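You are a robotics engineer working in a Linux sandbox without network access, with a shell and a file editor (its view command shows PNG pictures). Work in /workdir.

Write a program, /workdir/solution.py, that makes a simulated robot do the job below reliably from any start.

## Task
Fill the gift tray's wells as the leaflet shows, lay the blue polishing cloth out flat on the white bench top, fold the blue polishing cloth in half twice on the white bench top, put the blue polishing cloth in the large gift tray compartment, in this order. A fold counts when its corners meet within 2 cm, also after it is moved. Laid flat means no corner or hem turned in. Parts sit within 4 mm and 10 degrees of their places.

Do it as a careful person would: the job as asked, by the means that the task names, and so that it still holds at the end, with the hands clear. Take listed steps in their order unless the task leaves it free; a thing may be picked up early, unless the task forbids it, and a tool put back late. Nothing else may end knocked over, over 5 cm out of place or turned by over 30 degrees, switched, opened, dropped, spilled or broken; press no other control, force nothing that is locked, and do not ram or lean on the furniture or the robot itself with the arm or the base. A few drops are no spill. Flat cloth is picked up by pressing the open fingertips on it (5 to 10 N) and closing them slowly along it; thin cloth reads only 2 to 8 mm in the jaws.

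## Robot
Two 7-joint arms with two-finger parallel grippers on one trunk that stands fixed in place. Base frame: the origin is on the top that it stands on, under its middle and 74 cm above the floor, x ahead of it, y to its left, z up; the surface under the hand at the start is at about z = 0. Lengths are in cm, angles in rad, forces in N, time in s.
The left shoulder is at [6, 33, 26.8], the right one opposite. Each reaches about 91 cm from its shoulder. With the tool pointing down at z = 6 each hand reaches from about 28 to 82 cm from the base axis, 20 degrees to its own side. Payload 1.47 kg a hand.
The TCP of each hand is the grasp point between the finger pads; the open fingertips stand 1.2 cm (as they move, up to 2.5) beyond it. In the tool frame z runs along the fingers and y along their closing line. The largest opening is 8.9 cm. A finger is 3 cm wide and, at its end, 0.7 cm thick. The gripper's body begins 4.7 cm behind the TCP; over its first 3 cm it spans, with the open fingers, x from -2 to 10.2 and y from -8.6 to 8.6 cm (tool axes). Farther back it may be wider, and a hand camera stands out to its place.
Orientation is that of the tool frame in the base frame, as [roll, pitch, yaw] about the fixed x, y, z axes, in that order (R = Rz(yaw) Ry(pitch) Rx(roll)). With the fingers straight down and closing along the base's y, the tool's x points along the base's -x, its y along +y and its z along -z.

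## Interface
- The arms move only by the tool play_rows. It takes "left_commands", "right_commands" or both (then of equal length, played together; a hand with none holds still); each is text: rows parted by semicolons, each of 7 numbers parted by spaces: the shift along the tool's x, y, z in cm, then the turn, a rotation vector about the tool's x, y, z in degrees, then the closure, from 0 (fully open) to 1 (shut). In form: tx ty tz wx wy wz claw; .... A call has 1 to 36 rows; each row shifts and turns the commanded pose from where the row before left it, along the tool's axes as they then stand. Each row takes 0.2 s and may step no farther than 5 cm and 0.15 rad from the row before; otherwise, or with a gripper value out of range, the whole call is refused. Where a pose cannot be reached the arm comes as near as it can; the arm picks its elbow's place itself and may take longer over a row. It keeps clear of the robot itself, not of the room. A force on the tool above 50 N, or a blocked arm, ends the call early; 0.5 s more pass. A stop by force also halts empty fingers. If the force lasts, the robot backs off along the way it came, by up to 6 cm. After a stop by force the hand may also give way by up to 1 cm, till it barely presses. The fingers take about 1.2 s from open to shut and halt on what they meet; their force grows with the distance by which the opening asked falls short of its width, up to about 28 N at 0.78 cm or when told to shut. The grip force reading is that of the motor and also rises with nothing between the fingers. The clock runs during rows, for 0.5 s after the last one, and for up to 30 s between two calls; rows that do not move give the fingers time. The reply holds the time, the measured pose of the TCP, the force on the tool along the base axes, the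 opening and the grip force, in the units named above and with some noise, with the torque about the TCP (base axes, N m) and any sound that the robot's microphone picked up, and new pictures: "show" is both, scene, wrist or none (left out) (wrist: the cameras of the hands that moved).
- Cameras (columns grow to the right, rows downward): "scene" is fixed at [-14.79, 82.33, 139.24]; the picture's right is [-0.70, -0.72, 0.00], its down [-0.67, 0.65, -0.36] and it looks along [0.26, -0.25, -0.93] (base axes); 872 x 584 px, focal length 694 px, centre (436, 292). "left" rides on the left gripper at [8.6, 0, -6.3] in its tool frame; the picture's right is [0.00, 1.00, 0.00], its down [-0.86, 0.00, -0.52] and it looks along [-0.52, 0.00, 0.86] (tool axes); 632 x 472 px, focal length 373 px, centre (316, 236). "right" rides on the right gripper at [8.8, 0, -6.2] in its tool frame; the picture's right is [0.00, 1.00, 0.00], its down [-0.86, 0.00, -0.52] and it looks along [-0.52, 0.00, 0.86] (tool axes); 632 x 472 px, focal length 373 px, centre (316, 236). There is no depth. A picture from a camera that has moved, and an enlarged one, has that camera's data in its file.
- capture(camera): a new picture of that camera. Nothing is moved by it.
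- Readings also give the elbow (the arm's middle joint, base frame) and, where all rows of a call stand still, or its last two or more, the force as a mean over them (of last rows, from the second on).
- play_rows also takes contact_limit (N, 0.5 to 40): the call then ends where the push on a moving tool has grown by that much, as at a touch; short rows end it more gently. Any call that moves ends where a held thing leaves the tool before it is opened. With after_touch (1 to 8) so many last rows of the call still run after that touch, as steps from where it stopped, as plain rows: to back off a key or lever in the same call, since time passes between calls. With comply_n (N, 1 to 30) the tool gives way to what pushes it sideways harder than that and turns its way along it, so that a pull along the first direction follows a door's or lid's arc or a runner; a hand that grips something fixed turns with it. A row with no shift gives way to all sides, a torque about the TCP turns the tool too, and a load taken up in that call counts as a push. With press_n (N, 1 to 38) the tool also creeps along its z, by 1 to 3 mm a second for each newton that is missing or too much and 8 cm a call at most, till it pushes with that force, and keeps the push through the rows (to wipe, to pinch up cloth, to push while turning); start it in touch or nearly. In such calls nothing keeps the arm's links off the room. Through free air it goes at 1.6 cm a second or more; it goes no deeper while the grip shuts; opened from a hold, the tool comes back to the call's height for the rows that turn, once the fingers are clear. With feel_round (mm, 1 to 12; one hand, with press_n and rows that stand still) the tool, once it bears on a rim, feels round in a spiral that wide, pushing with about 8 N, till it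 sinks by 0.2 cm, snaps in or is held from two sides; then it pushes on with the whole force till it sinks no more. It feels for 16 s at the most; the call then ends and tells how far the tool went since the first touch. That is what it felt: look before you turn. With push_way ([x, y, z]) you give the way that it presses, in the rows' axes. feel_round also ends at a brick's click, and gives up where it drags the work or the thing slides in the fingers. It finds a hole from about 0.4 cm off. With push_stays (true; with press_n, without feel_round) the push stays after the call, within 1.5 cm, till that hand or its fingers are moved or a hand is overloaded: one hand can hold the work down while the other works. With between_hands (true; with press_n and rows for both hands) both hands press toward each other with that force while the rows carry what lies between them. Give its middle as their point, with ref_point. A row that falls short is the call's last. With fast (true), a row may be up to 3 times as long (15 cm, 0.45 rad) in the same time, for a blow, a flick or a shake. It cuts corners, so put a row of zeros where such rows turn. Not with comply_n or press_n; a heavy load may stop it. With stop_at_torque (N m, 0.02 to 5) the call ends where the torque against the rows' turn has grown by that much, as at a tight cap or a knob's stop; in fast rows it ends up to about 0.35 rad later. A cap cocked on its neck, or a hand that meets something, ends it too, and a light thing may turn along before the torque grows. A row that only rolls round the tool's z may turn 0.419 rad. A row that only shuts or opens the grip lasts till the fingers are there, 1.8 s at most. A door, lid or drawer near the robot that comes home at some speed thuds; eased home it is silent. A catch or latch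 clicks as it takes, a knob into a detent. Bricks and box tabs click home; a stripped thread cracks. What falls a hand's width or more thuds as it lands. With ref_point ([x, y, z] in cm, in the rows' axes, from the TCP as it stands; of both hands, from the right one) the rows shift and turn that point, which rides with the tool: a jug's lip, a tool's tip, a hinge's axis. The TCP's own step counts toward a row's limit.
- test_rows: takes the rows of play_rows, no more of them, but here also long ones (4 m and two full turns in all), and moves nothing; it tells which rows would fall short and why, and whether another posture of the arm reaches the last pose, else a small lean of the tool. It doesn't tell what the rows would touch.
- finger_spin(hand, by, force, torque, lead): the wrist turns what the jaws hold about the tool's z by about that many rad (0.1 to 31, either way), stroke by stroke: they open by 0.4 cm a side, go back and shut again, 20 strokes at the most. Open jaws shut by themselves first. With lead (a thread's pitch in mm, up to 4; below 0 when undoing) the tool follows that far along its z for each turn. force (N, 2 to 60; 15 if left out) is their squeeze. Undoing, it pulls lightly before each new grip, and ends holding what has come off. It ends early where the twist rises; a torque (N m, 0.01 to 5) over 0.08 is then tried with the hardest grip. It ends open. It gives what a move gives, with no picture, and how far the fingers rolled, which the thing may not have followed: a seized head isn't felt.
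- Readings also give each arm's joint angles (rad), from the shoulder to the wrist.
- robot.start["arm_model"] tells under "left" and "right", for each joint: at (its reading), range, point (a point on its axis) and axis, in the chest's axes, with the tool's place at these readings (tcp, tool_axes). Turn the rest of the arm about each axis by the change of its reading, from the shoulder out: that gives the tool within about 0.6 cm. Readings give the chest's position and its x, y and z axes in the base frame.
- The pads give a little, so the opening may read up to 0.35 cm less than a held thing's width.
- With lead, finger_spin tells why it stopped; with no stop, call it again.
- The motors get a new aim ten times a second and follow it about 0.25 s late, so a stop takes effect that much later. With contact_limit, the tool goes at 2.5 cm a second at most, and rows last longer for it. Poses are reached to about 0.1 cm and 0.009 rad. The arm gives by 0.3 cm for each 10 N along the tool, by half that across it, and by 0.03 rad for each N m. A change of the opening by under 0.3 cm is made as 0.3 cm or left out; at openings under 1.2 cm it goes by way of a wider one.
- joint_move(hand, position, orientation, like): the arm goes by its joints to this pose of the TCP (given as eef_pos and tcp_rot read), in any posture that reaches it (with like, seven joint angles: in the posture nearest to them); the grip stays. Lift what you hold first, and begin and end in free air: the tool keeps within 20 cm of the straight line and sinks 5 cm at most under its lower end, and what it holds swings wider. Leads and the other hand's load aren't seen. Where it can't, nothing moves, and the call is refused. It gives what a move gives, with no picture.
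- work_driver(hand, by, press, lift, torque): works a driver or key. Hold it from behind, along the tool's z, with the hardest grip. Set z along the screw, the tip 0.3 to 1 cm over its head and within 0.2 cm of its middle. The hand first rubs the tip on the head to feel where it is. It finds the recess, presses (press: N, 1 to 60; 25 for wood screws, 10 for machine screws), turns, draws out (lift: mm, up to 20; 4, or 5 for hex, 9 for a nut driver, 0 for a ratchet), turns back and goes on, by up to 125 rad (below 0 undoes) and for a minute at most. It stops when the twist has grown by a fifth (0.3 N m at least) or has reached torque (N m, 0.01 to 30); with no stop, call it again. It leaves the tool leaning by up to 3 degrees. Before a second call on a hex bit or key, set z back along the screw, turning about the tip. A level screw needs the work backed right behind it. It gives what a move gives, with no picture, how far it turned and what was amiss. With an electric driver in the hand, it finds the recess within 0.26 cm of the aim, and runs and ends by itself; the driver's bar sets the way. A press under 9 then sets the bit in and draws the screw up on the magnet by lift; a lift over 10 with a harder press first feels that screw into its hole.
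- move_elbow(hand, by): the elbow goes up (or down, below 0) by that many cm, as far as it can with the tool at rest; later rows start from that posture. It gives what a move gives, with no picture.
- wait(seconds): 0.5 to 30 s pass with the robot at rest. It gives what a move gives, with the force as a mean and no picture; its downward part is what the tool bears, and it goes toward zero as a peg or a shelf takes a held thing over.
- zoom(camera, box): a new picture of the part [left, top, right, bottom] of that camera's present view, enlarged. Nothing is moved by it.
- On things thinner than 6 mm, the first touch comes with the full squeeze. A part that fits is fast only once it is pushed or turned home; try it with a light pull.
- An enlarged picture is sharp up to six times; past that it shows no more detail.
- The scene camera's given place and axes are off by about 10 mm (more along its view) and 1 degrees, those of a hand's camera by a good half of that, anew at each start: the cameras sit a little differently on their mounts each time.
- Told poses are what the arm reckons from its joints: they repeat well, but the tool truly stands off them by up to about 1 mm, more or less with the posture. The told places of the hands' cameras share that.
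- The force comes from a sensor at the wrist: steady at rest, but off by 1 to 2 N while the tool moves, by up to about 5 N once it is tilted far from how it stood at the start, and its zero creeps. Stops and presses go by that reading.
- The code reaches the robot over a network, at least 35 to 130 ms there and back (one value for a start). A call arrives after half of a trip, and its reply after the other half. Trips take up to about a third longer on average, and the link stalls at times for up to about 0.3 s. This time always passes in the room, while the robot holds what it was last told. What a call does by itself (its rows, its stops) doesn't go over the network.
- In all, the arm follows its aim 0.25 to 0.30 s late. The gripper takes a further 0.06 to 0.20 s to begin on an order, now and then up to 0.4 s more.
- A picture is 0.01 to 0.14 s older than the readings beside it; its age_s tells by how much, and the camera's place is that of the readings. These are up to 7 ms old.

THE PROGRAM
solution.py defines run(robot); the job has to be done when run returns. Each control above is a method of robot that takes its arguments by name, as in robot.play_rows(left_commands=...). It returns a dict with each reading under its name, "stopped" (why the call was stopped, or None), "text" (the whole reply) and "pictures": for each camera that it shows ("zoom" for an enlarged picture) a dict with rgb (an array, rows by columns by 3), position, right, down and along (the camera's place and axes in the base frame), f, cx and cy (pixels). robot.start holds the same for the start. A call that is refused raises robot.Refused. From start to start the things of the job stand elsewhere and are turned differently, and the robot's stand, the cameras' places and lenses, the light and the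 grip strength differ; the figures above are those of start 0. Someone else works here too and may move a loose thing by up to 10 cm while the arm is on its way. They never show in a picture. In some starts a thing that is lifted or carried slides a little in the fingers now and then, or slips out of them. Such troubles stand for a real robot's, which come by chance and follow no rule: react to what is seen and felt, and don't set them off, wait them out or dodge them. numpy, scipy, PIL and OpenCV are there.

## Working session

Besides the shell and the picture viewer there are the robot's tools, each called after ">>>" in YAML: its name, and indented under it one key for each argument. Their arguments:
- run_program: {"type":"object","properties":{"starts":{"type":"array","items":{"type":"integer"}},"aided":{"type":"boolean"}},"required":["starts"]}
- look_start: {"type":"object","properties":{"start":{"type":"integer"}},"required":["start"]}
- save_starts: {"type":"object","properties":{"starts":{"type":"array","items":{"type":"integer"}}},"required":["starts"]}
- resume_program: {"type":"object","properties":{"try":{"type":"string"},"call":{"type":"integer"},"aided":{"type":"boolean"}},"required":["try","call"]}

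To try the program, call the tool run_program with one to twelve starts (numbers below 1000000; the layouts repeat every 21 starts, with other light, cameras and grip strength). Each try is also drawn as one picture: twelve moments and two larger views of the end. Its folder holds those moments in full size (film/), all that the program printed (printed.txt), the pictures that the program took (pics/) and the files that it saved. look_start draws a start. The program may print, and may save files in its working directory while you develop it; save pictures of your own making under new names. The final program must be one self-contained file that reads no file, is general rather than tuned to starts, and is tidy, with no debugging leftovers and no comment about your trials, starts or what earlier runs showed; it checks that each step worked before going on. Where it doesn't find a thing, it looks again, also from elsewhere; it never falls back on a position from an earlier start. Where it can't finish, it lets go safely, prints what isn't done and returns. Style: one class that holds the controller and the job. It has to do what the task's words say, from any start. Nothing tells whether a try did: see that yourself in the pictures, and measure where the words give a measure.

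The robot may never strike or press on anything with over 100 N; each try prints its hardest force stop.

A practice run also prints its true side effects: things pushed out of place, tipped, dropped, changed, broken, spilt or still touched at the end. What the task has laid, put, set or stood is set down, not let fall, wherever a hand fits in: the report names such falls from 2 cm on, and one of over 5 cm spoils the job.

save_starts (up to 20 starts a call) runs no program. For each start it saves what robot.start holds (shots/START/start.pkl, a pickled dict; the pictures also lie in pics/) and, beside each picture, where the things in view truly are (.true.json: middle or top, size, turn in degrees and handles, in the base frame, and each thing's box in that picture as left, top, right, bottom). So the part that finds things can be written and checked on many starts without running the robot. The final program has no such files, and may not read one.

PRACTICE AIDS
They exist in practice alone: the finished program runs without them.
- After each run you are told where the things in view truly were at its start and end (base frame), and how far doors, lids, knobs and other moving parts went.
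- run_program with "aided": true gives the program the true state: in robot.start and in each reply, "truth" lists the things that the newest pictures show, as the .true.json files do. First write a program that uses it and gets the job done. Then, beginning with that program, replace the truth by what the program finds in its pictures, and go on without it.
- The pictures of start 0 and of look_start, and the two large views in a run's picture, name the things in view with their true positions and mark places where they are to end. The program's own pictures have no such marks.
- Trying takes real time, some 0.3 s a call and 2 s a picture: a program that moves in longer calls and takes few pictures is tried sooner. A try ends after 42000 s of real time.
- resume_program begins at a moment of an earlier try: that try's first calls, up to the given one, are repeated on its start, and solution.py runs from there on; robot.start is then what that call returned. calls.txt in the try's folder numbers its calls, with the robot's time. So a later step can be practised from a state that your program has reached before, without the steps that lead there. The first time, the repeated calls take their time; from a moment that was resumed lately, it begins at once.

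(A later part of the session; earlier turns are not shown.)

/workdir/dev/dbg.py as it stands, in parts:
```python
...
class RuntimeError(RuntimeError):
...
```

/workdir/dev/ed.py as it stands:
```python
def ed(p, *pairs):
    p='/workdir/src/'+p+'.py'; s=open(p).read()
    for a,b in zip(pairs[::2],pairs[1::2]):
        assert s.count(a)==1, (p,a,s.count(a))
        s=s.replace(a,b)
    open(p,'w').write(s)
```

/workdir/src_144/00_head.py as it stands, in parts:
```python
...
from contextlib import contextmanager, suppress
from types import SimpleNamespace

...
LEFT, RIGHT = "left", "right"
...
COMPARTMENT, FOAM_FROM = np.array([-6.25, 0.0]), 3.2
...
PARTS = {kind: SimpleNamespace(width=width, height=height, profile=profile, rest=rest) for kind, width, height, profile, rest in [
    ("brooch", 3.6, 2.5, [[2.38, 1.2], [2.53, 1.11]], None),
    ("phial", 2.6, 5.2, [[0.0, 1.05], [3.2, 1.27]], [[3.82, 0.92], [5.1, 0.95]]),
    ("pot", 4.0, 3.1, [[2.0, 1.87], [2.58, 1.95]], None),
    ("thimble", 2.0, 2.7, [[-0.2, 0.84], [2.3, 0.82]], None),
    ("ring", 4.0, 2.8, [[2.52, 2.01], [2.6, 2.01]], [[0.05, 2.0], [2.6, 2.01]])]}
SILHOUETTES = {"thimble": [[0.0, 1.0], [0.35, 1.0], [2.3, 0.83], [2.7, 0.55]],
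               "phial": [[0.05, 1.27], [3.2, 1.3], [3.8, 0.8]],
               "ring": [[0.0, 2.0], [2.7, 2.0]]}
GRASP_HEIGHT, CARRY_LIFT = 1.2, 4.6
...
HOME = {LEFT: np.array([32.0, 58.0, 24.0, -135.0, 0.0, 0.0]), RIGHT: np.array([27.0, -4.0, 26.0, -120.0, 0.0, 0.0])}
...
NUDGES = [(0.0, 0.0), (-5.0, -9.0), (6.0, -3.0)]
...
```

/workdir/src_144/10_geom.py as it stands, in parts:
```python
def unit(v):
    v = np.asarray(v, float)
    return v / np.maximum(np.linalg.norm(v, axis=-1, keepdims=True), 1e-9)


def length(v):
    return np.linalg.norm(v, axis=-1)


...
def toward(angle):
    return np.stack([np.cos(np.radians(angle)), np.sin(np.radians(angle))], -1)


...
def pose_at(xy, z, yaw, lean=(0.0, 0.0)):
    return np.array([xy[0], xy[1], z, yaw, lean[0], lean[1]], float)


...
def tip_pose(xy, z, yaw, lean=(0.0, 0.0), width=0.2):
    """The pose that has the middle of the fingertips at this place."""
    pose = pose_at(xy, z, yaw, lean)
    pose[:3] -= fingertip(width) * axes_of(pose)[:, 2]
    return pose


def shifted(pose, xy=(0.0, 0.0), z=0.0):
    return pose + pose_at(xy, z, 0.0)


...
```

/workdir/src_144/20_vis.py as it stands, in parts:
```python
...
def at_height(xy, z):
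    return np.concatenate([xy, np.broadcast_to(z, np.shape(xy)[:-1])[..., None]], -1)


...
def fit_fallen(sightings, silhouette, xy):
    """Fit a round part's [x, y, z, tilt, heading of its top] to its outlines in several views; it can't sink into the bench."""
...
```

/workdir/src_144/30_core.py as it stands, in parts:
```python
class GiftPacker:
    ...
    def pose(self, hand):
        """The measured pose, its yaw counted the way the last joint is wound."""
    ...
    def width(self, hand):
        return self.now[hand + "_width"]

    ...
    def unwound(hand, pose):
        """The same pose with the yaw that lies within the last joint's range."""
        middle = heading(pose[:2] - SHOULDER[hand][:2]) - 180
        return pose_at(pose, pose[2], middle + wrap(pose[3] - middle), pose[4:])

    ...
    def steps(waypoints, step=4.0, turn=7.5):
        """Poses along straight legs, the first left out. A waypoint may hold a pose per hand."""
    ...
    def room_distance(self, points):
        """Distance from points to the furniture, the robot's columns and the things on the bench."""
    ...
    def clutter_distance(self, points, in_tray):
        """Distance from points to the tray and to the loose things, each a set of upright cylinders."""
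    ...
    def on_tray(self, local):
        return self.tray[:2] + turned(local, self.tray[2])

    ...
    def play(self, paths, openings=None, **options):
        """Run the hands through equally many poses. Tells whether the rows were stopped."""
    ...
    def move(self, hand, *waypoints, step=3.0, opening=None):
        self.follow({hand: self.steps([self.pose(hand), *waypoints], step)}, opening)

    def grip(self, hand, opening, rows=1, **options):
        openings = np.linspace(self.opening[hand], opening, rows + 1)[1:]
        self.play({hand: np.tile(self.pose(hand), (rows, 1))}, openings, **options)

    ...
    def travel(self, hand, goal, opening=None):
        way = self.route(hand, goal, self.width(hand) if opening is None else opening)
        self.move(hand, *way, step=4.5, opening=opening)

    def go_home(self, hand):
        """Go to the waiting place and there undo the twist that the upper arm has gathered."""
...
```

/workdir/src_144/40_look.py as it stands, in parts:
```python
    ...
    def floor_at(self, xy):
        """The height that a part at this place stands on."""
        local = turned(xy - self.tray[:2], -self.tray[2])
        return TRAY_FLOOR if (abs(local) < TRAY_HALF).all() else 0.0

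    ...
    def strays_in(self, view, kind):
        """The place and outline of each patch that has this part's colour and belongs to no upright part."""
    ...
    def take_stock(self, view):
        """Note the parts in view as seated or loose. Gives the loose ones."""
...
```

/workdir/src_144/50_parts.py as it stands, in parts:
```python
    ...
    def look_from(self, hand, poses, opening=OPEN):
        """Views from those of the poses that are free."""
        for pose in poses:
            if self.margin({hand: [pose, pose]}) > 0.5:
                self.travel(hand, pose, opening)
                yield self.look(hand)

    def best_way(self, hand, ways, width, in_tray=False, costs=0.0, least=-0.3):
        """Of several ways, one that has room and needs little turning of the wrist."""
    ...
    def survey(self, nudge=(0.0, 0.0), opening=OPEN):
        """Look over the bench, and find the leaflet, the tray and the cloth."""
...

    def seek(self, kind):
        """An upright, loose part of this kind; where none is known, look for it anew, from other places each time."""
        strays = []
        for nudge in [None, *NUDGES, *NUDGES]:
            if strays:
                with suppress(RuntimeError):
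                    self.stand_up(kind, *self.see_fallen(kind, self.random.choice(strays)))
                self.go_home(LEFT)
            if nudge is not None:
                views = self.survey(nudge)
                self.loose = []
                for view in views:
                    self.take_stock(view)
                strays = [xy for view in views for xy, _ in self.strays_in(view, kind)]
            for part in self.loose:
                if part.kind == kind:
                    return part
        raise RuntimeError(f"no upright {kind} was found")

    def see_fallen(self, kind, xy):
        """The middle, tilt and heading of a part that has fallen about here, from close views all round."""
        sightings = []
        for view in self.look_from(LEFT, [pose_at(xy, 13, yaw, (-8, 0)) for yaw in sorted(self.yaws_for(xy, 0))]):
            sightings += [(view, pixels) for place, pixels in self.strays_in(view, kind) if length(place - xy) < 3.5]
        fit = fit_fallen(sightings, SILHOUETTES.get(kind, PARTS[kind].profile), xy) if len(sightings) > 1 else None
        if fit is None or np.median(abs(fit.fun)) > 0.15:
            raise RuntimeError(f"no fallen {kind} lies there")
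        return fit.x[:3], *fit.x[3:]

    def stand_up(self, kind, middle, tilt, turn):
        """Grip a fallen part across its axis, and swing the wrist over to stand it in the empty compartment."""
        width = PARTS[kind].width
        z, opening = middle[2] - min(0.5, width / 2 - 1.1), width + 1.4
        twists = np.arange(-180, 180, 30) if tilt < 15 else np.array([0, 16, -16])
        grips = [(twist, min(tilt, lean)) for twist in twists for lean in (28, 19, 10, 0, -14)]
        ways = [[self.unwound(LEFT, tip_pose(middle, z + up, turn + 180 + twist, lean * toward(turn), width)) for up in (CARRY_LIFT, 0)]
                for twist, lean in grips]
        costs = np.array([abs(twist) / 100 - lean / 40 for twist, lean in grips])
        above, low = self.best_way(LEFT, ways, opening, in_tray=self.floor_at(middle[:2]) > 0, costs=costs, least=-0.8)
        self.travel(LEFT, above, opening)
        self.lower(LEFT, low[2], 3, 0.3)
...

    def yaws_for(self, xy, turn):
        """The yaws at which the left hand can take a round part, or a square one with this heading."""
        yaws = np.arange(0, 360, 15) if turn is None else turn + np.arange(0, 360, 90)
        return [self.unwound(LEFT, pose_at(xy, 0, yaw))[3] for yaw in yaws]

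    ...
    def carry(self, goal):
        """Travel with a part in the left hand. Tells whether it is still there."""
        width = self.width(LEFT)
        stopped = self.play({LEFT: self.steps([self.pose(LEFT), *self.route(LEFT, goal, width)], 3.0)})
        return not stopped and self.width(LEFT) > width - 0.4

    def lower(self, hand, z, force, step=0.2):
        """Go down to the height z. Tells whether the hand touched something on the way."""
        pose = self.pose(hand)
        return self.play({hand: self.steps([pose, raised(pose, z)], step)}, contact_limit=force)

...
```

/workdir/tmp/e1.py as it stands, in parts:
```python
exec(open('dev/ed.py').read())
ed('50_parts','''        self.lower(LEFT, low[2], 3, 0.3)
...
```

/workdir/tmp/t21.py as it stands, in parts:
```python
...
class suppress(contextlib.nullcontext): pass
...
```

```bash
cd /workdir && cat src/70_fold.py src/80_job.py dev/e39.py dev/dbg.py dev/e43.py
```

```text
    # ------------------------------------------------------------------ folding and stowing the cloth

    def square_up(self, frame):
        """Hold the flat cloth and smooth it out along its shorter diagonal, too far since it springs back. Gives its new frame."""
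        skew = length(frame.corners[1] - frame.corners[3]) - length(frame.corners[0] - frame.corners[2]) - 0.5
        if abs(skew) < 0.5:
            return frame
        near, corner = (RIGHT, 2) if skew > 0 else (LEFT, 3)
        way = unit(frame.corners[corner] - frame.middle)
        tips = [pose_at(frame.middle + (13.5 if hand == near else -8.5) * way, 0.4, frame.heading - 90, lean)
                for hand, lean in zip(SIDE, [(0, 13), (-10, -6)])]
        outs = np.linspace(-0.3, 1, 20).clip(0) * min(1.5 * abs(skew) + 0.8, 4.2)
        with suppress(RuntimeError):
            for hand, above in zip(SIDE, self.abreast(-2, 7, 26, (-90, -90), 12)):
                self.travel(hand, above, 1.3)
            self.steer(SIDE, [[raised(tip, 2.2) for tip in tips], tips], 1.2)
            self.play({hand: [shifted(self.pose(hand), (hand == near) * out * way) for out in outs] for hand in SIDE}, press_n=6)
        self.stand_back()
        return frame_of(self.see_cloth())

    def fold_lengthwise(self, frame):
        """Pinch up the cloth along its middle so that it hangs double, and draw it down with its hems trailing."""
        way = heading([1, -1, -1, 1] @ frame.corners) - 90
        reaches = {LEFT: self.fold_reach(frame) or 10.0, RIGHT: -self.fold_grips[0]}
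        apart = reaches[LEFT] - reaches[RIGHT]
        spots = {hand: SimpleNamespace(xy=frame.middle + turned([0.17, reach], way), inward=way) for hand, reach in reaches.items()}
        self.touch_down(spots, dict.fromkeys(SIDE, way - 90), 2.0, 4.0, 0.0)
        if not self.pinch(spots, 4.0, 0.0) or max(map(self.width, SIDE)) > 0.38:
            self.play({hand: [self.pose(hand)] * 14 for hand in SIDE}, np.linspace(0.0, 5.0, 14).clip(1.3, 4.4), press_n=8)
            self.fold_grips.reverse()
            raise RuntimeError("the cloth's middle couldn't be pinched into a single pleat")
        self.steer(SIDE, [[raised(self.tips(hand), 3.0) for hand in SIDE], self.abreast(4, 10, apart, (-90, -90), 5)], 1.8)
        arc = [(9.5, 14.5, 8, 14), (8.5, 13, 8, 13), (2.5, 12.5, 8, 10), (-2, 11, 8, 10), (-5.3, 7.7, 10, 15), (-8, 3.8, 15, 17), (-9.3, 1.2, 17, 20)]
        self.steer(SIDE, [self.abreast(along, z, apart, (-90, -90), splay, back) for along, z, splay, back in arc], 1.5)
        self.slip_off(SIDE, -toward(LANE[2]), 1.0)

    def slide(self, *places):
        """Press on the folded cloth and slide it through places of [x, y, its heading]."""
        def pressing(x, y, turn):
            lean = np.interp(length([x, y] - SHOULDER[LEFT][:2]), [15, 28], [25, 0])
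            return tip_pose((x, y), 0.3 + 1.5 * np.sin(np.radians(lean)), turn - 90, lean * toward(turn + 90), 5.0)

        flat = self.steps([pose_at(place, 0, place[2] - places[-1][2]) for place in [*places[:1] * 4, *places]], 2.0, 5.0)
        path = np.array([pressing(*pose[[0, 1, 3]]) for pose in flat])
        if self.margin({LEFT: path}, 5.0) < -0.7:
            raise RuntimeError("no room to slide the cloth")
        self.travel(LEFT, shifted(path[0], z=2.0), 5.0)
        self.lower(LEFT, path[0][2] - 0.6, 3, 0.25)
        self.play({LEFT: shifted(path, z=self.pose(LEFT)[2] - path[0][2])}, press_n=7)
        self.play({LEFT: [shifted(self.pose(LEFT), z=z) for z in (0.7, 1.5, 1.5, 1.5)]})
        self.lift_off([LEFT])

    def see_folded(self, folds, about, xy=None):
        """The frame of the cloth, which should lie folded so many times, lengthwise along about this heading."""
        close = [pose_at(np.add(xy, [0, aside]), 32, -90, (0, lean)) for aside, lean in [(7, -10), (11, 0)] if xy is not None]
        frame = frame_of(self.see_cloth(first=close), about)
        if frame.stray > 2.5 or abs(frame.sides - CLOTH_SIDE / np.array([2, folds, 2, folds])).max() > 2.8:
            raise RuntimeError("the cloth isn't folded neatly")
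        return frame

    def passage(self):
        """The y at which the folded cloth passes between the left arm's foot and the tray, to the bench's front edge."""
        foot = SHOULDER[LEFT][1] + 6.3
        return min(foot + 11.0, (foot + self.on_tray([[-16.25, -10.0], [-5.0, -10.0]])[:, 1].min()) / 2)

    def slide_to(self, frame, *places):
        """Slide the folded cloth, by the middle of its near square, through places till it is seen at the last. Gives its frame."""
        size, goal = frame.sides[1::2].mean(), places[-1]
        for tried in range(6):
            spot = np.r_[frame.corners[:2].mean(0) - (size - 7.2) * toward(frame.heading), frame.heading]
            if (abs(spot - goal) < np.array([0.5, 1.5, 5]) * (1 + tried / 4)).all():
                return frame
            legs = places[:-1] if abs(spot[2] - goal[2]) > 45 else [goal]
            self.slide(spot, *legs)
            frame = self.see_folded(round(CLOTH_SIDE / size), goal[2], (legs[-1][0] + size / 2 - 4, goal[1]))
        raise RuntimeError("the cloth couldn't be slid to the edge")

    def take_overhang(self, xy, way, thickest):
        """Grip by its faces the cloth that overhangs this way, flat enough to clamp all its layers. Gives the place of the grip."""
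        def beside(out, aside, z, lean):
            return tip_pose(xy + turned([out, -aside], way), z, way - 270, lean * toward(way))

        self.travel(LEFT, beside(6.8, 0, 8, 60), 6.0)
        for aside, z in [(0, 0.1), (-0.9, -0.6), (0.8, 0.7), (-1.8, 0.1), (-0.4, -0.9)]:
            self.move(LEFT, beside(6.8, aside, 1.0, 78))
            self.play({LEFT: self.steps([self.pose(LEFT), beside(0, aside, z, 78)], 1.0)}, contact_limit=4)
            self.grip(LEFT, 0.0, 6)
            self.grip(LEFT, 0.0, 2)
            if self.holds_cloth([LEFT]) and self.width(LEFT) < thickest:
                return self.tips(LEFT)[:2]
            self.grip(LEFT, 6.0)
        self.move(LEFT, beside(6.8, 0, 1.0, 78), beside(6.8, 0, 8, 60))
        raise RuntimeError("the overhanging cloth couldn't be gripped")

    def fold_across(self, strip, tolerance):
        """Slide the doubled cloth's end over the bench's edge, take it there and lay it on the other end. Gives the new frame."""
        y = self.passage()
        frame = self.slide_to(strip, [31, 38, -85], [22, y - 6, -40], [17, y - 2, -15], [13, y, 0], [FRONT_EDGE_X + 4.2, y, 0])
        end = frame.corners[:2].mean(0) - strip.sides[1::2].mean() * toward(frame.heading)
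        start = self.take_overhang((FRONT_EDGE_X - 0.7, end[1] + 2.3), 180, 0.6)
        corner = (frame.tips[0] + frame.corners[0]) / 2 - 0.3
        change = corner + (start - [end[0], frame.tips[3, 1]]) * [-1, 1] + FOLD_ALLOWANCE - start
        arc = [(0.06, 3.5, -60), (0.24, 8, -35), (0.5, 9.5, -5), (0.8, 7.3, 22), (1, 3.8, 40), (1, 1.6, 45)]
        self.steer([LEFT], [[pose_at(start + share * change, z, -90, (lean, 1.5 * z - 2))] for share, z, lean in arc], 1.8)
        self.slip_off([LEFT], toward(0), 1.0)
        self.pat(frame.corners[0] - [[1.8, 7.2], [1.8, 2.0]])
        self.travel(LEFT, pose_at(corner + [3, -3.5], 12, -90, (0, -8)), OPEN)
        tips = np.vstack([corner, stacked_tips(self.look(LEFT), corner)])
        if length(tips - tips[:, None]).max() > tolerance:
            raise RuntimeError("the cloth's corners don't meet")
        return self.see_folded(2, 0, frame.middle + [9, 0])

    def slip_off(self, hands, out, rise):
        """Open the leaning hands a little, and draw their lower fingers out from under the cloth."""
        ways = []
        for pose in map(self.pose, hands):
            across = axes_of(pose)[:, 1]
            freed = pose + np.r_[0.9 * np.sign(across[2]) * across, 0, 0, 0]
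            ways.append([pose, pose, freed, freed, shifted(freed, 3.2 * out, rise), shifted(freed, 4.2 * out, 5.5)])
        self.follow(dict(zip(hands, self.steps(np.swapaxes(ways, 0, 1), 0.7).swapaxes(0, 1))), 1.8)

    def pat(self, places):
        """Press the folded cloth's layers together at these places."""
        for xy in places:
            above = tip_pose(xy, 5.0, -90)
            self.travel(LEFT, above, 1.3)
            self.lower(LEFT, above[2] - 4.7, 3, 0.3)
            self.move(LEFT, above)

    def lay_in_tray(self, packet):
        """Take the folded cloth by its four corners, so that they stay together, and draw it down across the compartment."""
        y = min(self.passage() - 0.9, 48.0)
        packet = self.slide_to(packet, [15, y + 0.6, 0], [21, y - 1, 0], [21, y - 1, 103], [15.5, y + 3.1, 107], [FRONT_EDGE_X + 4.9, y, 103])
        way = packet.heading + 45
        xy = packet.middle + toward(way) * (FRONT_EDGE_X - 1.3 - packet.middle[0]) / toward(way)[0]
        self.take_overhang(xy, way, 1.3)
        lift = [(2, 0, 5, 60), (7, 2, 11, 40), (10, 8, 16, 28), (11, 16, 22, 14)]
        self.move(LEFT, *(tip_pose(xy - back * toward(way) + [0, aside], z, way - 270, lean * toward(way - 1.5 * aside))
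                          for back, aside, z, lean in lift), step=2.0)
        arc = [(-12, 22, 0), (-12, 18, 5), (-7.5, 15.8, 20), (-2.5, 12.3, 35), (2.6, 7, 45), (5.2, 3.2, 45), (6.6, 1.9, 45)]
        ways = [[tip_pose(self.on_tray(COMPARTMENT) + out * toward(way), z, way - 270, lean * toward(way)) for out, z, lean in arc]
                for way in self.tray[2] + np.array([135, 225])]
        above, *down = self.best_way(LEFT, ways, self.width(LEFT), in_tray=True)
        self.move(LEFT, above)
        self.move(LEFT, *down, step=1.5)
        self.slip_off([LEFT], unit(down[-1][4:]), 1.8)

    # ------------------------------------------------------------------ the job

    def pack_cloth(self, tolerance):
        """One go at the cloth's three steps, each checked by eye."""
        self.done = 1
        frame = self.spread_cloth()
        self.done = 2
        self.fold_lengthwise(self.square_up(frame))
        self.stand_back()
        frame = self.fold_across(self.see_folded(1, LANE[2] - 90), tolerance)
        self.done = 3
        self.survey()
        self.lay_in_tray(frame)
        frame = self.see_folded(2, self.tray[2], self.on_tray(COMPARTMENT))
        if length(frame.middle - self.on_tray(COMPARTMENT)) > 3.5:
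            raise RuntimeError("the cloth doesn't lie within the compartment")
        self.done = 4

    def work(self):
        self.find_bearings()
        self.fill_wells()
        self.go_home(LEFT)
        del self.clutter["cloth"]
        for tolerance in FOLD_TOLERANCES[:-1]:
            with suppress(RuntimeError):
                return self.pack_cloth(tolerance)
        self.pack_cloth(FOLD_TOLERANCES[-1])

    def run(self):
        """Do the job; where it can't be finished, let go safely and tell what isn't done."""
        try:
            self.work()
        except Exception as trouble:
            print(f"Stopped, because {trouble}. Not done: {'; '.join(STEPS[self.done:])}.")
            with suppress(RuntimeError, self.robot.Refused):
                self.stand_back()


def run(robot):
    GiftPacker(robot).run()
_fw = GiftPacker.fill_wells
GiftPacker.fill_wells = lambda j: (_fw(j), LOG('FILLED', j.filled))
_fl = GiftPacker.fold_lengthwise
GiftPacker.fold_lengthwise = lambda j, f: (short(j, f), _fl(j, f))
_pat = GiftPacker.pat
def closeup(j, places):
    _pat(j, places)
    with suppress(RuntimeError):
        j.travel(LEFT, pose_at(places[-1] + [0, 0], 11, -90), OPEN); j.look(LEFT)
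GiftPacker.pat = closeup
@guarded
def run(robot):
    s, j = begin(robot); j.clutter = {}
    trace('hang', 'bite'); watch('fold_lengthwise>steer', 'fold_across>slip_off', 'fold_across>steer', 'lay_in_tray>move')
    j.work(); print('DONE')


import pickle as _pk, time as _tm, sys as _sys, traceback as _tb
np.set_printoptions(precision=2, suppress=True, linewidth=200)
_log = open('log.txt', 'w')
def LOG(*a): print(*a, file=_log, flush=True)
class Spy:
    def __init__(s, robot):
        s.r = robot; s.start = robot.start; s.Refused = robot.Refused; s.n = 0; s.st = dict(robot.start); s.truth = robot.start.get('truth'); s.t0 = _tm.time(); s.job = None
    def __getattr__(s, name):
        f = getattr(s.r, name)
        def call(**k):
            who = '>'.join(x.name for x in _tb.extract_stack()[-7:-1] if x.name not in ('g', 'play', 'follow', 'run', '<module>', 'main', '_run_module_as_main', '_run_code', '<lambda>', '<listcomp>'))
            if _tm.time()-s.t0 > CAP: raise TimeoutError('cap')
            r = f(**k); s.n += 1
            s.truth = r.get('truth', s.truth)
            if name in ('capture', 'zoom'):
                pic = list(r['pictures'].values())[0]
                _pk.dump({**{a: b for a, b in pic.items() if a != 'rgb'}, 'cam': k['camera'], 'truth': s.truth, 'who': who, 'job': {a: b for a, b in vars(s.job).items() if a not in ('robot', 'now')} if s.job else None,
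                          'png': cv2.imencode('.png', pic['rgb'])[1], 'st': {a: b for a, b in s.st.items() if a not in ('pictures', 'truth')}}, open(f'c{s.n:03d}.pkl', 'wb'))
                LOG(f'#{s.n} cap {k["camera"]} {who}')
                if 'see_cloth' in who: s.cloth()
            else:
                s.st.update(r)
                hands = [h for h in ('left', 'right') if h+'_commands' in k or k.get('hand') == h]
                for h in hands:
                    LOG(f"#{s.n} [{_tm.time()-s.t0:.0f}s t={s.st['t']:.0f}] {who} {h[0]} {pose_of(s.st[h+'_eef_pos'], Rotation.from_euler('xyz', s.st[h+'_tcp_rot']).as_matrix())} z={s.st[h+'_eef_pos'][2]} F={np.array(s.st[h+'_contact_force'])} M={np.array(s.st[h+'_moment'])*100} w={s.st[h+"_width"]},g={s.st[h+'_grip_force']} q3,7={s.st[h+'_joint angles'][2]:.1f},{s.st[h+'_joint angles'][6]:.1f}")
                for h in hands if s.job else []:
                    a = sweep(h, s.st[h+'_joint angles'], [pose_of(s.st[h+'_eef_pos'], Rotation.from_euler('xyz', s.st[h+'_tcp_rot']).as_matrix())], 1, [])
                    d = (box_distance(a.centres, *SILL)-a.radii).min()
                    if d < 0.35: LOG('    !! NEAR SILL %.2f' % d, h, who[-30:])
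                for l in r['text'].split('\n'):
                    if not l.startswith(('t:', 'left_', 'right_', 'chest', 'head pan', 'stops so', 'hardest', 'truth')) and ('joints allow' not in l or 'out of reach' in l) and 'push on the' not in l and 'as much as was asked' not in l: LOG('    !!', l.replace("out of reach, approached as far as the arm can", "OOR")[:250])
            return r
        return call
    def things(s, name): return [t for t in s.truth or [] if name in t['name']]
    def cloth(s):
        for t in s.things('polishing cloth'): LOG('CLOTH', t['own_corners'], 'open', t['lies_open'], 'top', t['top_z']); return np.array(t['own_corners'])
def begin(robot):
    spy = Spy(robot); j = GiftPacker(spy); spy.job = j
    for h in SHOULDER:
        if robot.start[h+'_grip_force'] > 5: j.opening[h] = 0.0
    j.clutter['shirt'] = [(20, -8, 11, 11)]
    return spy, j
def trace(*names):
    def wrapm(name):
        f = getattr(GiftPacker, name)
        def g(*a, **k):
            r = f(*a, **k)
            def fmt(v):
                if isinstance(v, SimpleNamespace): return '{'+' '.join(f'{a}={fmt(b)}' for a, b in vars(v).items() if np.size(b) < 13)+'}'
                if isinstance(v, (list, tuple)): return '['+' '.join(map(fmt, v))+']'
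                return f'{v:.2f}' if isinstance(v, (float, np.floating)) else str(v).replace('\n', '')
            LOG('   =', name, fmt(r), a[0].tray if name in ('track_tray', 'calibrate') else '')
            return r
        setattr(GiftPacker, name, g)
    for n in names: wrapm(n)
def guarded(f):
    def run(robot):
        try: f(robot)
        except Exception as e: LOG('FAIL', _tb.format_exc()); print('FAIL', repr(e))
    return run
def snap(*names):
    def wrapm(name):
        f = getattr(GiftPacker, name)
        def g(j, hands, *a, **k):
            r = f(j, hands, *a, **k)
            for h in hands: j.robot.capture(camera=h)
            return r
        setattr(GiftPacker, name, g)
    for n in names: wrapm(n)
def watch(*names):
    play = GiftPacker.play
    def g(j, paths, *a, **k):
        r = play(j, paths, *a, **k); st = [x.name for x in _tb.extract_stack()]
        if any(all(p in st for p in n.split('>')) for n in names) and 'travel' not in st and 'touch_down' not in st:
            for h in paths: j.robot.capture(camera=h)
            j.robot.cloth()
        return r
    g.__code__ = g.__code__.replace(co_name='g'); GiftPacker.play = g
_fo = frame_of
def frame_of(cloth, *a):
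    f = _fo(cloth, *a)
    if hasattr(cloth, 'told'): return f
    cloth.told = 1; LOG('FRAME area %.2f' % (cloth.area/28.7**2), 'mid', f.middle, 'h %.0f' % f.heading, 'sides', f.sides, 'skew %.1f stray %.1f' % (f.skew, f.stray), 'blunt', length(cloth.outline-f.corners[:,None]).min(1)); return f
class suppress:
    def __init__(s, *e): s.e = e
    def __enter__(s): pass
    def __exit__(s, t, e, tb):
        if t and issubclass(t, s.e): return True
def short(j, f):
    C = j.robot.cloth(); out = []
    for c in f.corners:
        i = length(C[:,:2]-c).argmin(); out.append('c%d %.1f z%.1f' % (i, (c-C[i,:2]) @ unit(c-f.middle), C[i,2]))
    LOG('SHORT', ' | '.join(out))
class RuntimeError(RuntimeError):
    def __init__(s, *a): super().__init__(*a); LOG('    !! RAISE', *a, '>'.join(x.name for x in _tb.extract_stack()[-6:-1] if x.name != 'g'))
_sm = GiftPacker.stroke_out
def _smooth(j, h, flaw): LOG('SMOOTH %d %.1f' % (round(wrap(flaw.inward+180-LANE[2])/45)*45, flaw.lack)); _sm(j, h, flaw)
GiftPacker.stroke_out = _smooth
_sc = GiftPacker.see_corner
def _seec(j, c):
    r = _sc(j, c); C = j.robot.cloth(); t = ''
    if C is not None: i = length(C[:,:2]-r.xy).argmin(); d = turned(C[i,:2]-r.xy, -r.inward); t = 'c%d in %.1f lat %.1f z %.1f' % (i, *d, C[i,2])
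    LOG('CORNER %d lack %.2f h %.1f' % (round(wrap(c.inward+180-LANE[2])/45)*45, r.lack, r.height), t); return r
GiftPacker.see_corner = _seec
_uc = GiftPacker.uncurl
def _unc(j, c): LOG('UNCURL'); _uc(j, c)
GiftPacker.uncurl = _unc
_ft = find_tray
def find_tray(v): r = _ft(v); LOG('TRAY', r); return r
CAP = 6000
@guarded
def run(robot):
    s, j = resume(robot); watch('stand_up>grip', 'stand_up>move', 'stand_up>lower'); trace('see_fallen')
    n = min(set(range(6)) - j.filled)
    del WELLS[n+1:]
    j.fill_wells(); j.go_home(LEFT); print('DONE')
```

```bash
cd /workdir && cat src/20_vis.py; cat tmp/t38.py; cat w.sh n.sh
```

```text
def contrast(a, b):
    """How far one colour channel outweighs another, damped in the dark."""
    return (a - b) / np.maximum(a + b + 8, 40)


def camera_of(view, mount):
    """A hand camera's origin, axes and focal length, set right by how it sits on its mount."""
    axes = view.axes @ Rotation.from_rotvec(mount[3:6], degrees=True).as_matrix()
    return view.origin + view.axes @ mount[:3], axes, view.focal * (1 + mount[6] / 100)


def to_pixels(view, points):
    origin, axes, focal = camera_of(view, view.mount)
    local = (points - origin) @ axes
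    return view.centre + focal * local[..., :2] / np.maximum(local[..., 2:], 0.1)


def to_level(view, pixels, z, mount=None):
    """Where the pixels' rays pass the height z, or each of several heights."""
    origin, axes, focal = camera_of(view, view.mount if mount is None else mount)
    rays = np.c_[(pixels - view.centre) / focal, np.ones(len(pixels))] @ axes.T
    slopes = rays[:, :2] / np.minimum(rays[:, 2:], -0.05)
    return origin[:2] + np.multiply.outer(z - origin[2], slopes)


def sample(view, image, points):
    """The image's values at a two-dimensional array of points; 0 out of view."""
    pixels = to_pixels(view, points).astype(np.float32) - 0.5
    return cv2.remap(image.astype(np.float32), np.clip(pixels, -9, 9999), None, cv2.INTER_LINEAR)


def under(image, pixels):
    return image[pixels[..., 1].astype(int), pixels[..., 0].astype(int)]


def at_height(xy, z):
    return np.concatenate([xy, np.broadcast_to(z, np.shape(xy)[:-1])[..., None]], -1)


def resampled(polygon, count):
    """Evenly spaced points round a closed polygon."""
    ring = np.vstack([polygon, polygon[:1]])
    along = np.r_[0, np.cumsum(length(np.diff(ring, axis=0)))]
    marks = np.linspace(0, along[-1], count, endpoint=False)
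    return np.stack([np.interp(marks, along, coordinate) for coordinate in ring.T], -1)


def outlines(view, strength, level, convex=False):
    """The outline, in pixels, of each patch that is stronger than the level and wholly in view."""
    fine = np.uint8(cv2.resize(strength, None, fx=3, fy=3) > level)
    for contour in cv2.findContours(fine, cv2.RETR_LIST, cv2.CHAIN_APPROX_NONE)[0]:
        inside = contour.min() > 3 and (contour < np.array(fine.shape[::-1]) - 4).all()
        if inside and cv2.contourArea(contour, oriented=True) < -400:
            yield (resampled((cv2.convexHull(contour) if convex else contour)[:, 0], 48) + 0.5) / 3


def area(points):
    return cv2.contourArea(np.float32(points))


def robust_fit(errors, guess):
    """Least squares that stray points can't pull aside."""
    change = np.zeros(len(guess))
    for scale in (0.5, 0.08):
        fit = least_squares(lambda x: errors(guess + x), change, loss="cauchy", f_scale=scale, max_nfev=40)
        change = fit.x
    return SimpleNamespace(x=guess + change, fun=fit.fun)


def grid(low, high, step):
    return np.stack(np.meshgrid(*map(np.arange, low, high + step / 2, step)), -1).reshape(-1, len(step))


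def best_match(images, points, weights, low, high):
    """The [x, y, heading] at which a thing's weighted points best suit the views' images, and how well."""
    def rated(poses):
        flat = poses[:, None, :2] + points[:, :1] * toward(poses[:, 2:]) + points[:, 1:2] * toward(poses[:, 2:] + 90)
        seen = np.zeros((len(poses), *weights.shape))
        for view, image in images:
            seen += sample(view, image, at_height(flat, points[:, 2]))
        return np.clip(seen, -1, 1).reshape(len(poses), -1) @ weights.ravel() / abs(weights).sum()

    step = np.array([2.5, 2.5, 10.0])
    poses = grid(low, high, step)
    for kept in (20, 10, 3, 3):
        step = step / 2
        poses = (poses[np.argsort(-rated(poses))[:kept], None] + grid(-2 * step, 2 * step, step)).reshape(-1, 3)
    scores = rated(poses)
    return poses[scores > scores.max() - 1e-3].mean(0), scores.max()


def border(corners, shift):
    """Points along a polygon's sides, shifted outward."""
    ends = np.roll(corners, 1, 0)
    normals = unit(turned(ends - corners, 90))
    normals *= np.sign(((corners - corners.mean(0)) * normals).sum(1))[:, None]
    return (np.linspace(corners, ends, 8)[1:-1] + shift * normals).reshape(-1, 2)


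def darkness(view):
    return np.where(view.light < 0.33, 1.0, -1.0) * view.clear


def find_leaflet(views):
    shifts = (-2.2, -0.7, 0.7, 2.2)
    face = np.vstack([border(drawing, shift) for shift in shifts for drawing in LEAFLET_DRAWINGS])
    points = face[:, :1] * [0, 1, 0] + face[:, 1:] * LEAFLET_SLOPE
    weights = np.repeat(-np.sign(shifts), len(points) // len(shifts))
    pose, score = best_match([(view, darkness(view)) for view in views], points, weights, [28, 30, -30], [56, 95, 30])
    return pose if score > 0.5 else None


def find_tray(views):
    """Roughly where the tray is: a dark oblong on the white top, red at the compartment's end."""
    shifts = (-2.5, -0.8, 1.2, 3.0)
    flat = np.vstack([border(TRAY_HALF * [[1, 1], [1, -1], [-1, -1], [-1, 1]], shift) for shift in shifts])
    dark = np.repeat(-np.sign(shifts), len(flat) // len(shifts))
    weights = np.c_[dark, (dark > 0) * np.sign(3.0 - flat[:, 0]) / 2]
    images = [(view, np.dstack([darkness(view), np.sign(view.red - 0.15) * view.clear])) for view in views]
    pose, score = best_match(images, at_height(flat, FOAM_TOP), weights, [8, 40, -90], [45, 95, 90])
    return pose if score > 0.5 else None


def well_sightings(views, tray, wells):
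    """Pair the red floors that the views show with the wells of a tray that lies about there."""
    sightings = []
    for view in views:
        for pixels in outlines(view, view.red, 0.11):
            inside = (pixels + pixels.mean(0)) / 2
            if np.median(under(view.red, inside)) > 0.42 or np.median(under(view.yellow, inside)) > 0.08:
                continue
            light = under(view.light * view.clear, pixels)
            local = turned(to_level(view, pixels, 1.0) - tray[:2], -tray[2])
            for well in wells:
                if length(local.mean(0) - well.xy) < 2.8 and 1.3 < area(local) / well.half ** 2 < 4.2:
                    sightings.append((view, well, pixels[light > 0.55 * np.percentile(light, 85)]))
    return sightings


def well_errors(sightings, tray, mount=None):
    """How far each sighted outline lies from its well's rim or, where that hides nothing, its foot."""
    errors = []
    for view, well, pixels in sightings:
        local = turned(to_level(view, pixels, np.array([TRAY_FLOOR, FOAM_TOP]), mount) - tray[:2], -tray[2]) - well.xy
        errors.append((abs(local).max(-1) if well.kind == "brooch" else length(local)).max(0) - well.half)
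    return np.concatenate(errors)


def part_colour(view, kind):
    """How strongly each pixel has this part's colour, and the strength at which the part begins."""
    if kind in ("brooch", "pot"):
        return view.red - np.maximum(view.yellow, -3 * view.yellow), 0.26
    if kind == "phial":
        return np.minimum(view.blue, 4 * (view.red - view.yellow) + 0.12), 0.14
    return np.minimum(view.yellow, 4 * view.red + 0.15), 0.18


def part_errors(view, part, pixels, xy, floor):
    """How far an outline lies from that of an upright part.

    Its foot, where the colour fades, counts less; over the dark tray the colour bleeds outward.
    """
    bleed = (floor > 0) * 1.7 * length(view.origin - [*xy, 2.0]) / view.focal

    def distance(profile):
        levels = np.linspace(*profile, 12)
        gaps = length(to_level(view, pixels, floor + levels[:, 0]) - xy) - levels[:, 1:]
        return gaps.min(0), levels[gaps.argmin(0), 0]

    errors, z = distance(np.add(part.profile, [0, bleed]))
    errors = errors * np.where((z < 1.0) & (errors < 0), 0.3, 1.0)
    if part.rest:
        rest = distance(part.rest)[0]
        errors = np.where((abs(rest) < abs(errors)) & (abs(errors) > 0.3), rest, errors)
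    return errors


def fit_fallen(sightings, silhouette, xy):
    """Fit a round part's [x, y, z, tilt, heading of its top] to its outlines in several views; it can't sink into the bench."""
    ways = toward(np.arange(0, 360, 15))
    body = np.vstack([at_height(radius * ways, z - 1.5) for z, radius in silhouette])

    def errors(x):
        points = x[:3] + Rotation.from_euler("yz", x[3:]).apply(body)
        gaps = [((to_pixels(view, points) @ ways.T).max(0) - (pixels @ ways.T).max(0)) * length(view.origin - x[:3]) / view.focal
                for view, pixels in sightings]
        return np.r_[np.ravel(gaps), min(x[2] - 0.8, 0)]

    fits = [robust_fit(errors, np.r_[xy, 2.0, tilt, turn]) for tilt in (0.1, 1.5) for turn in range(6)]
    fit = min(fits, key=lambda fit: abs(fit.fun).sum() + 0.3 * abs(fit.x[3]))
    tilt, turn = wrap(np.degrees(fit.x[3:]))
    fit.x[3:] = abs(tilt), turn + 180 * (tilt < 0)
    return fit


def stands_out(view, kind, pixels):
    """Whether a patch is more than a shade within cloth or lining of a like colour."""
    halo = np.clip(1.35 * pixels - 0.35 * pixels.mean(0), 0, 2 * view.centre - 1)
    return np.median(under({"brooch": view.red, "phial": view.blue}.get(kind, view.yellow), halo)) < 0.13


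def brooch_heading(view, xy, floor):
    """The heading at which all four sides of a square meet edges of the brooch's top."""
    angles = np.arange(0.0, 360.0, 0.5)
    out, along = toward(angles)[:, None], toward(angles + 90)[:, None] * np.linspace(-1.5, 1.5, 16)[:, None]
    shades = np.array([sample(view, view.light, at_height(xy + radius * out + along, floor + 2.1)).mean(1)
                       for radius in np.arange(1.55, 2.1, 0.04)])
    edges = np.sqrt(abs(shades[2:] - shades[:-2]).max(0))
    return angles[edges.reshape(4, -1).sum(0).argmax()]


def top_view(view, image, middle, half, z, cell=0.2):
    """The image as seen from straight above at the height z, and the place of each of its cells."""
    marks = np.arange(-half, half, cell)
    places = middle + np.dstack(np.meshgrid(marks, marks))
    return sample(view, image, at_height(places, z)), places


def largest_patch(mask):
    count, labels, stats, _ = cv2.connectedComponentsWithStats(np.uint8(mask))
    return np.uint8(labels == 1 + stats[1:, cv2.CC_STAT_AREA].argmax()) if count > 1 else np.uint8(mask)


def heap_cylinders(view, mask, height):
    """Upright cylinders that cover a heap of cloth, which rises from its edges."""
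    above, places = top_view(view, mask, view.origin[:2], 45, 1.0, 0.5)
    heap = largest_patch(cv2.morphologyEx(np.uint8(above > 0.5), cv2.MORPH_OPEN, np.ones((3, 3))))
    depth = 0.5 * cv2.distanceTransform(heap, cv2.DIST_L2, 3)[::4, ::4]
    if (depth > 0).sum() < 12:
        return []
    return [[*xy, 1.2, height * min(1.0, 0.1 + inward / 5)] for xy, inward in zip(places[::4, ::4][depth > 0], depth[depth > 0])]


def cloth_cells(view):
    """Cell by cell of the bench: 1 where the view shows blue, -1 where it shows none, else 0."""
    return top_view(view, np.sign(view.blue - 0.15) * view.clear, [30.0, 42.0], 54, 0.3, 0.12)


def shape_of(mask, places):
    """A patch of cloth as it lies: its outline, its area and points all over it."""
    contour = max(cv2.findContours(mask, cv2.RETR_EXTERNAL, cv2.CHAIN_APPROX_NONE)[0], key=len)
    outline, points = under(places, contour[:, 0]), places[mask > 0]
    return SimpleNamespace(outline=outline, points=points, middle=points.mean(0), area=area(outline))


def tip_of(cloth, reach):
    """The outline's point of greatest reach, and the heading from there into the cloth."""
    xy = cloth.outline[reach.argmax()]
    return SimpleNamespace(xy=xy, inward=heading(cloth.points[length(cloth.points - xy) < 5.0].mean(0) - xy))


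def corners_of(cloth, about=LANE[2]):
    """The cloth's four outermost tips: far left, far right, near right, near left."""
    turn = about + wrap(cv2.minAreaRect(np.float32(cloth.outline))[2] - about, 90)
    return [tip_of(cloth, cloth.outline @ toward(turn + angle)) for angle in (45, -45, -135, 135)]


def frame_of(cloth, about=LANE[2]):
    """The quadrilateral along the cloth's four sides, and how far the outline strays from it."""
    tips, lines = np.array([tip.xy for tip in corners_of(cloth, about)]), []
    for a, b in zip(tips, np.roll(tips, -1, 0)):
        side = cloth.outline[length(cloth.outline - np.linspace(a, b, 25)[3:-3, None]).argmin(1)]
        dx, dy, x, y = cv2.fitLine(np.float32(side), cv2.DIST_L1, 0, 0.01, 0.01).ravel()
        lines.append([dy, -dx, dx * y - dy * x])
    meetings = np.cross(lines, np.roll(lines, 1, 0))
    corners = meetings[:, :2] / (meetings[:, 2:] + 1e-9)
    gaps = length(cloth.outline - np.vstack([corners, resampled(corners, 200)])[:, None])
    return SimpleNamespace(corners=corners, tips=tips, middle=corners.mean(0), sides=length(corners - np.roll(corners, -1, 0)),
                           heading=heading([1, 1, -1, -1] @ corners), skew=np.ptp(length(corners[:2] - corners[2:])),
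                           stray=max(gaps.min(0).max(), gaps.min(1).max()))


def hem_flaws(cloth, turn):
    """Where the hem that lies this way is turned in, from its narrow end on: the places to reach, and what it lacks."""
    frame = frame_of(cloth)
    way = frame.heading + turn
    along, across = turned(cloth.outline, -way).T
    _, low, high, _ = np.sort(frame.corners @ toward(way + 90))
    stations = np.linspace(low + 2.2, high - 2.2, 5)
    ends = along[np.argsort(abs(across - stations[:, None]))[:, :16]]
    lacks, edges = CLOTH_SIDE - np.ptp(ends, axis=1), turned(np.c_[ends.max(1), stations], way)
    lacks *= lacks.min() + ends.max() - ends.max(1) > lacks / 2
    flaws = [SimpleNamespace(xy=edge + lack * toward(way), inward=way + 180, lack=lack) for lack, edge in zip(lacks, edges) if lack > 1.0]
    return flaws[::1 if lacks[0] < lacks[-1] else -1]


def corner_flaw(cloth, way, most=np.inf):
    """The place that the corner pointing this way should reach, and what it lacks: the blunter it is, the wider its end."""
    along, across = turned(cloth.points, -way).T
    end = along > along.max() - 2.0
    lack = min(end.mean() * cloth.area / 4 - 1, most)
    return SimpleNamespace(xy=turned([along.max() + lack, across[end].mean()], way), inward=way + 180, lack=lack)


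def stacked_tips(view, xy):
    """The stacked corners here that point to the far left: the top one, which shadows outline, and those that peep out."""
    cells, places = top_view(view, np.dstack([view.blue * view.clear, np.log(view.light + 0.05)]), xy - 1.5, 4.5, 0.1, 0.05)
    slope_y, slope_x = np.gradient(cv2.GaussianBlur(cells[..., 1], (0, 0), 1.0))
    even = np.minimum(cv2.blur(slope_x, (1, 9)), cv2.blur(slope_y, (9, 1))) > -0.021
    stack = largest_patch(cells[..., 0] > 0.15)
    top = cv2.dilate(largest_patch(cv2.erode(stack & even, np.ones((21, 21)))), np.ones((25, 25)))
    if not top.any():
        raise RuntimeError("the cloth's corners weren't where they had been seen")
    return np.array([max(places[mask > 0], key=toward(way).dot) for mask, way in [(top, 45), (stack, 15), (stack, 45), (stack, 75)]])
exec(open('/workdir/dev/off.py').read())
j,v=restore('runs/143_start60/c010.pkl')
for xy in np.array([[48.6,33.9],[45,25],[10,97],[46,70],[20,30]]):
  print(xy)
  for z,lean in [(13,(-8,0)),(9,(-22,10)),(9,25*unit(HOME[LEFT][:2]-xy))]:
    print('  ',[(round(yaw),round(j.margin({LEFT:[pose_at(xy,z,yaw,lean)]*2}),1)) for yaw in sorted(j.yaws_for(xy,0))])
d=$(ls -d runs/* | tail -1); echo $d; grep "stand_up>lower\|!!\|=.see_f\|FAIL" $d/log.txt | grep -v " cap " | head -${1:-16} | sed 's/\[[0-9]*s t=[0-9]*\]//; s/M=\[[^]]*\]//; s/q3.*//' | cut -c1-170
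date; d=$(ls -d runs/* | tail -1); echo $d; grep -h "NOTE\|FAIL\|!!\|SHORT${1:+\|$1}" $d/log.txt | uniq | cut -c1-170
python3 dev/sz.py - $(basename $d) | grep -v NOTE
```

```bash
cd /workdir && cat > tmp/e.py <<'EOF'
exec(open('dev/ed.py').read())
s=open('src/50_parts.py').read()
a=s.index('    def seek(self, kind):'); b=s.index('    def yaws_for(')
new='''    def seek(self, kind):
        """An upright, loose part of this kind; where none is known, look for it anew, from other places each time."""
        views = []
        for nudge in [None, *NUDGES, *NUDGES]:
            strays = [xy for view in views for xy, _ in self.strays_in(view, kind)]
            if strays:
                with suppress(RuntimeError):
                    self.recover(self.see_fallen(kind, self.random.choice(strays), views))
                self.go_home(LEFT)
            if nudge is not None:
                views = self.survey(nudge)
                self.loose = []
                for view in views:
                    self.take_stock(view)
            for part in self.loose:
                if part.kind == kind:
                    return part
        raise RuntimeError(f"no upright {kind} was found")

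    def see_fallen(self, kind, xy, views):
        """How a part lies that has fallen about here, from close views all round; these far views make up for missing ones."""
        homeward, close = unit(HOME[LEFT][:2] - xy), []
        for yaw in sorted(self.yaws_for(xy, 0)):
            poses = [pose_at(xy, 13, yaw, (-8, 0)), *(pose_at(xy + back * homeward, 9 + back / 2, yaw, 25 * homeward) for back in (0, 5))]
            close += islice(self.look_from(LEFT, poses), 1)
        sightings = [(view, pixels) for view in views + close for place, pixels in self.strays_in(view, kind) if length(place - xy) < 3.5]
        fit = fit_fallen(sightings[-4:], SILHOUETTES.get(kind, PARTS[kind].profile), xy) if len(sightings) > 1 else None
        if fit is None or np.median(abs(fit.fun)) > 0.15:
            raise RuntimeError(f"no fallen {kind} lies there")
        return SimpleNamespace(width=PARTS[kind].width, xy=fit.x[:2], z=fit.x[2], tilt=fit.x[3], turn=fit.x[4])

    def descend_on(self, fallen, opening):
        """Lower the fingers, closing across a fallen part's axis, to its sides or till they touch. Gives the pose they came from."""
        z = fallen.z - min(0.5, fallen.width / 2 - 1.1)
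        twists = np.arange(-180, 180, 30) if fallen.tilt < 15 else np.array([0, 16, -16])
        grips = [(twist, min(fallen.tilt, lean)) for twist in twists for lean in (28, 19, 10, 0, -14)]
        ways = [[self.unwound(LEFT, tip_pose(fallen.xy, z + up, fallen.turn + 180 + twist, lean * toward(fallen.turn), fallen.width))
                 for up in (CARRY_LIFT, 0)] for twist, lean in grips]
        costs = np.array([abs(twist) / 100 - lean / 40 for twist, lean in grips])
        above, low = self.best_way(LEFT, ways, opening, in_tray=self.floor_at(fallen.xy) > 0, costs=costs, least=-0.8)
        self.travel(LEFT, above, opening)
        self.lower(LEFT, low[2], 3, 0.3)
        return above

    def stand_up(self, fallen):
        """Grip a fallen part, and swing the wrist over to stand it in the empty compartment."""
        above = self.descend_on(fallen, fallen.width + 1.4)
        try:
            if self.pose(LEFT)[2] > above[2] - CARRY_LIFT + 1.2:
                raise RuntimeError("a neighbour is in the fingers' way")
            self.grip(LEFT, fallen.width - 0.9, 3)
            self.move(LEFT, above, step=1.5)
            swing = min(fallen.tilt - above[4:] @ toward(fallen.turn), 66)
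            over = tip_pose(self.on_tray(COMPARTMENT), 7.0, -180, (-swing, 0), fallen.width)
            if self.width(LEFT) > fallen.width - 0.6 and self.carry(over):
                self.lower(LEFT, over[2] - 6.0, 2.5)
        finally:
            self.grip(LEFT, fallen.width + 1.4, 3)
            self.move(LEFT, shifted(self.pose(LEFT), z=5), step=1.5)

    def drag_clear(self, fallen):
        """Press on a fallen part and draw it along its axis, the way that has more room."""
        shifts = np.outer([3.5, -3.5], toward(fallen.turn))
        ends = at_height(fallen.xy + shifts, 1.0)[None]
        shift = shifts[np.minimum(self.room_distance(ends), self.clutter_distance(ends, self.floor_at(fallen.xy) > 0)).argmax()]
        self.descend_on(fallen, 1.3)
        self.play({LEFT: self.steps([self.pose(LEFT), shifted(self.pose(LEFT), shift)], 0.3)}, press_n=3)
        self.move(LEFT, shifted(self.pose(LEFT), z=4), step=1.0)

    def recover(self, fallen):
        try:
            self.stand_up(fallen)
        except RuntimeError:
            self.drag_clear(fallen)

'''
open('src/50_parts.py','w').write(s[:a]+new+s[b:])
ed('00_head','from types import','from itertools import islice\nfrom types import')
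EOF
python3 tmp/e.py; sed -i "s/watch('stand_up>grip', 'stand_up>move', 'stand_up>lower')/watch('stand_up>grip', 'recover>move', 'descend_on>lower')/" dev/e43.py; sh mk.sh dev/state.py dev/e43.py; ls runs | grep -E "^(102|096)_start(1|60)$"
```

```text
096_start60
102_start1
```

>>> resume_program:
  try: "102_start1"
  call: 84
  aided: true

```text
start 1: the program ran to its end; ended at 276 s after 103 calls; force stops 0; side effects: none; picture: runs/144_start1/film.png
truly, at the start (base frame, cm): gift tray middle [14.2, 76.0, 1.1], turned -89.0 degrees; napkin ring middle [31.1, 48.4, 1.4], turned -72.0 degrees; thimble middle [28.2, 27.5, 1.4], turned -91.0 degrees; napkin ring middle [27.9, 58.0, 1.4], turned -84.0 degrees; pill pot middle [35.2, 41.5, 1.6], turned -100.0 degrees; polish phial middle [37.7, 49.7, 2.6], turned -80.0 degrees; brooch mount middle [17.9, 93.6, 1.3], turned -98.0 degrees; blue polishing cloth middle [19.5, 44.7, 1.6], its own corners [[13.6, 49.4, 0.1], [9.6, 43.4, 1.0], [29.2, 41.0, 0.1], [22.7, 53.4, 0.1]], 26% lying open; white bench top top [29.6, 19.2, 0.0], turned -90.0 degrees; large gift tray compartment top [8.0, 75.9, 0.4], turned -89.0 degrees; yellow t-shirt middle [19.9, -7.1, 3.2], its own corners (two of the hem, then the upper outer ends) [[12.0, -7.5, 0.1], [19.2, -6.7, 0.1], [24.8, -16.9, 0.1], [14.4, 0.6, 0.1]], the middle of its top edge [28.3, -9.3, 0.5], 20% lying open
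truly, at the end (base frame, cm): gift tray middle [14.2, 76.0, 1.1], turned -89.0 degrees; napkin ring middle [31.1, 48.4, 1.4], turned -72.0 degrees; thimble middle [28.2, 27.5, 1.4], turned -91.0 degrees; napkin ring middle [28.0, 58.0, 1.4], turned -84.0 degrees; pill pot middle [35.2, 41.5, 1.6], turned -100.0 degrees; polish phial middle [26.9, 76.3, 3.1], turned 135.0 degrees; brooch mount middle [27.1, 69.8, 1.8], turned -89.0 degrees; blue polishing cloth middle [19.5, 44.7, 1.6], its own corners [[13.6, 49.4, 0.1], [9.6, 43.4, 1.0], [29.2, 41.0, 0.1], [22.7, 53.4, 0.1]], 26% lying open; white bench top top [29.6, 19.2, 0.0], turned -90.0 degrees; yellow t-shirt middle [19.9, -7.1, 3.2], its own corners (two of the hem, then the upper outer ends) [[12.0, -7.5, 0.1], [19.2, -6.7, 0.1], [24.8, -16.9, 0.1], [14.4, 0.6, 0.1]], the middle of its top edge [28.3, -9.3, 0.5], 20% lying open; leaflet middle [52.2, 75.8, 13.3], turned -93.0 degrees
DONE
```

```bash
cd /workdir && sed -i 's/stand_up>lower/descend_on>lower\\|drag_clear/' w.sh && sh w.sh 30
```

```text
runs/144_start1
   = see_fallen {width=2.60 xy=[32.15 59.28] z=1.23 tilt=88.77 turn=137.34} 
#24  recover>stand_up>descend_on>lower l [ 31.57  59.84   5.59 -42.41 -13.91  12.98] z=5.59 F=[0.5 0.4 1.1]  w=3.96,g=0.0 
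    !! RAISE a neighbour is in the fingers' way pick_up>approach>seek>recover>stand_up
#31  recover>drag_clear>descend_on>lower l [ 31.53  59.78   5.2  -42.97 -13.72  12.51] z=5.2 F=[-0.1 -0.4  1. ]  w=1.27,g=0.1 
#33  approach>seek>recover>drag_clear l [ 34.19  57.4    5.19 -42.97 -13.72  12.51] z=5.19 F=[0.2 0.  2.5]  w=1.27,g=0.2 
#34  recover>drag_clear>move l [ 34.07  57.38   9.02 -42.97 -13.8   12.59] z=9.02 F=[ 0.2 -0.3  0.1]  w=1.27,g=0.0 
   = see_fallen {width=2.60 xy=[34.29 57.35] z=1.19 tilt=89.56 turn=137.19} 
#59  recover>stand_up>descend_on>lower l [ 33.76  57.85   3.45 -42.59 -14.19  12.92] z=3.45 F=[0.3 0.1 0.2]  w=4.0,g=0.0 
```

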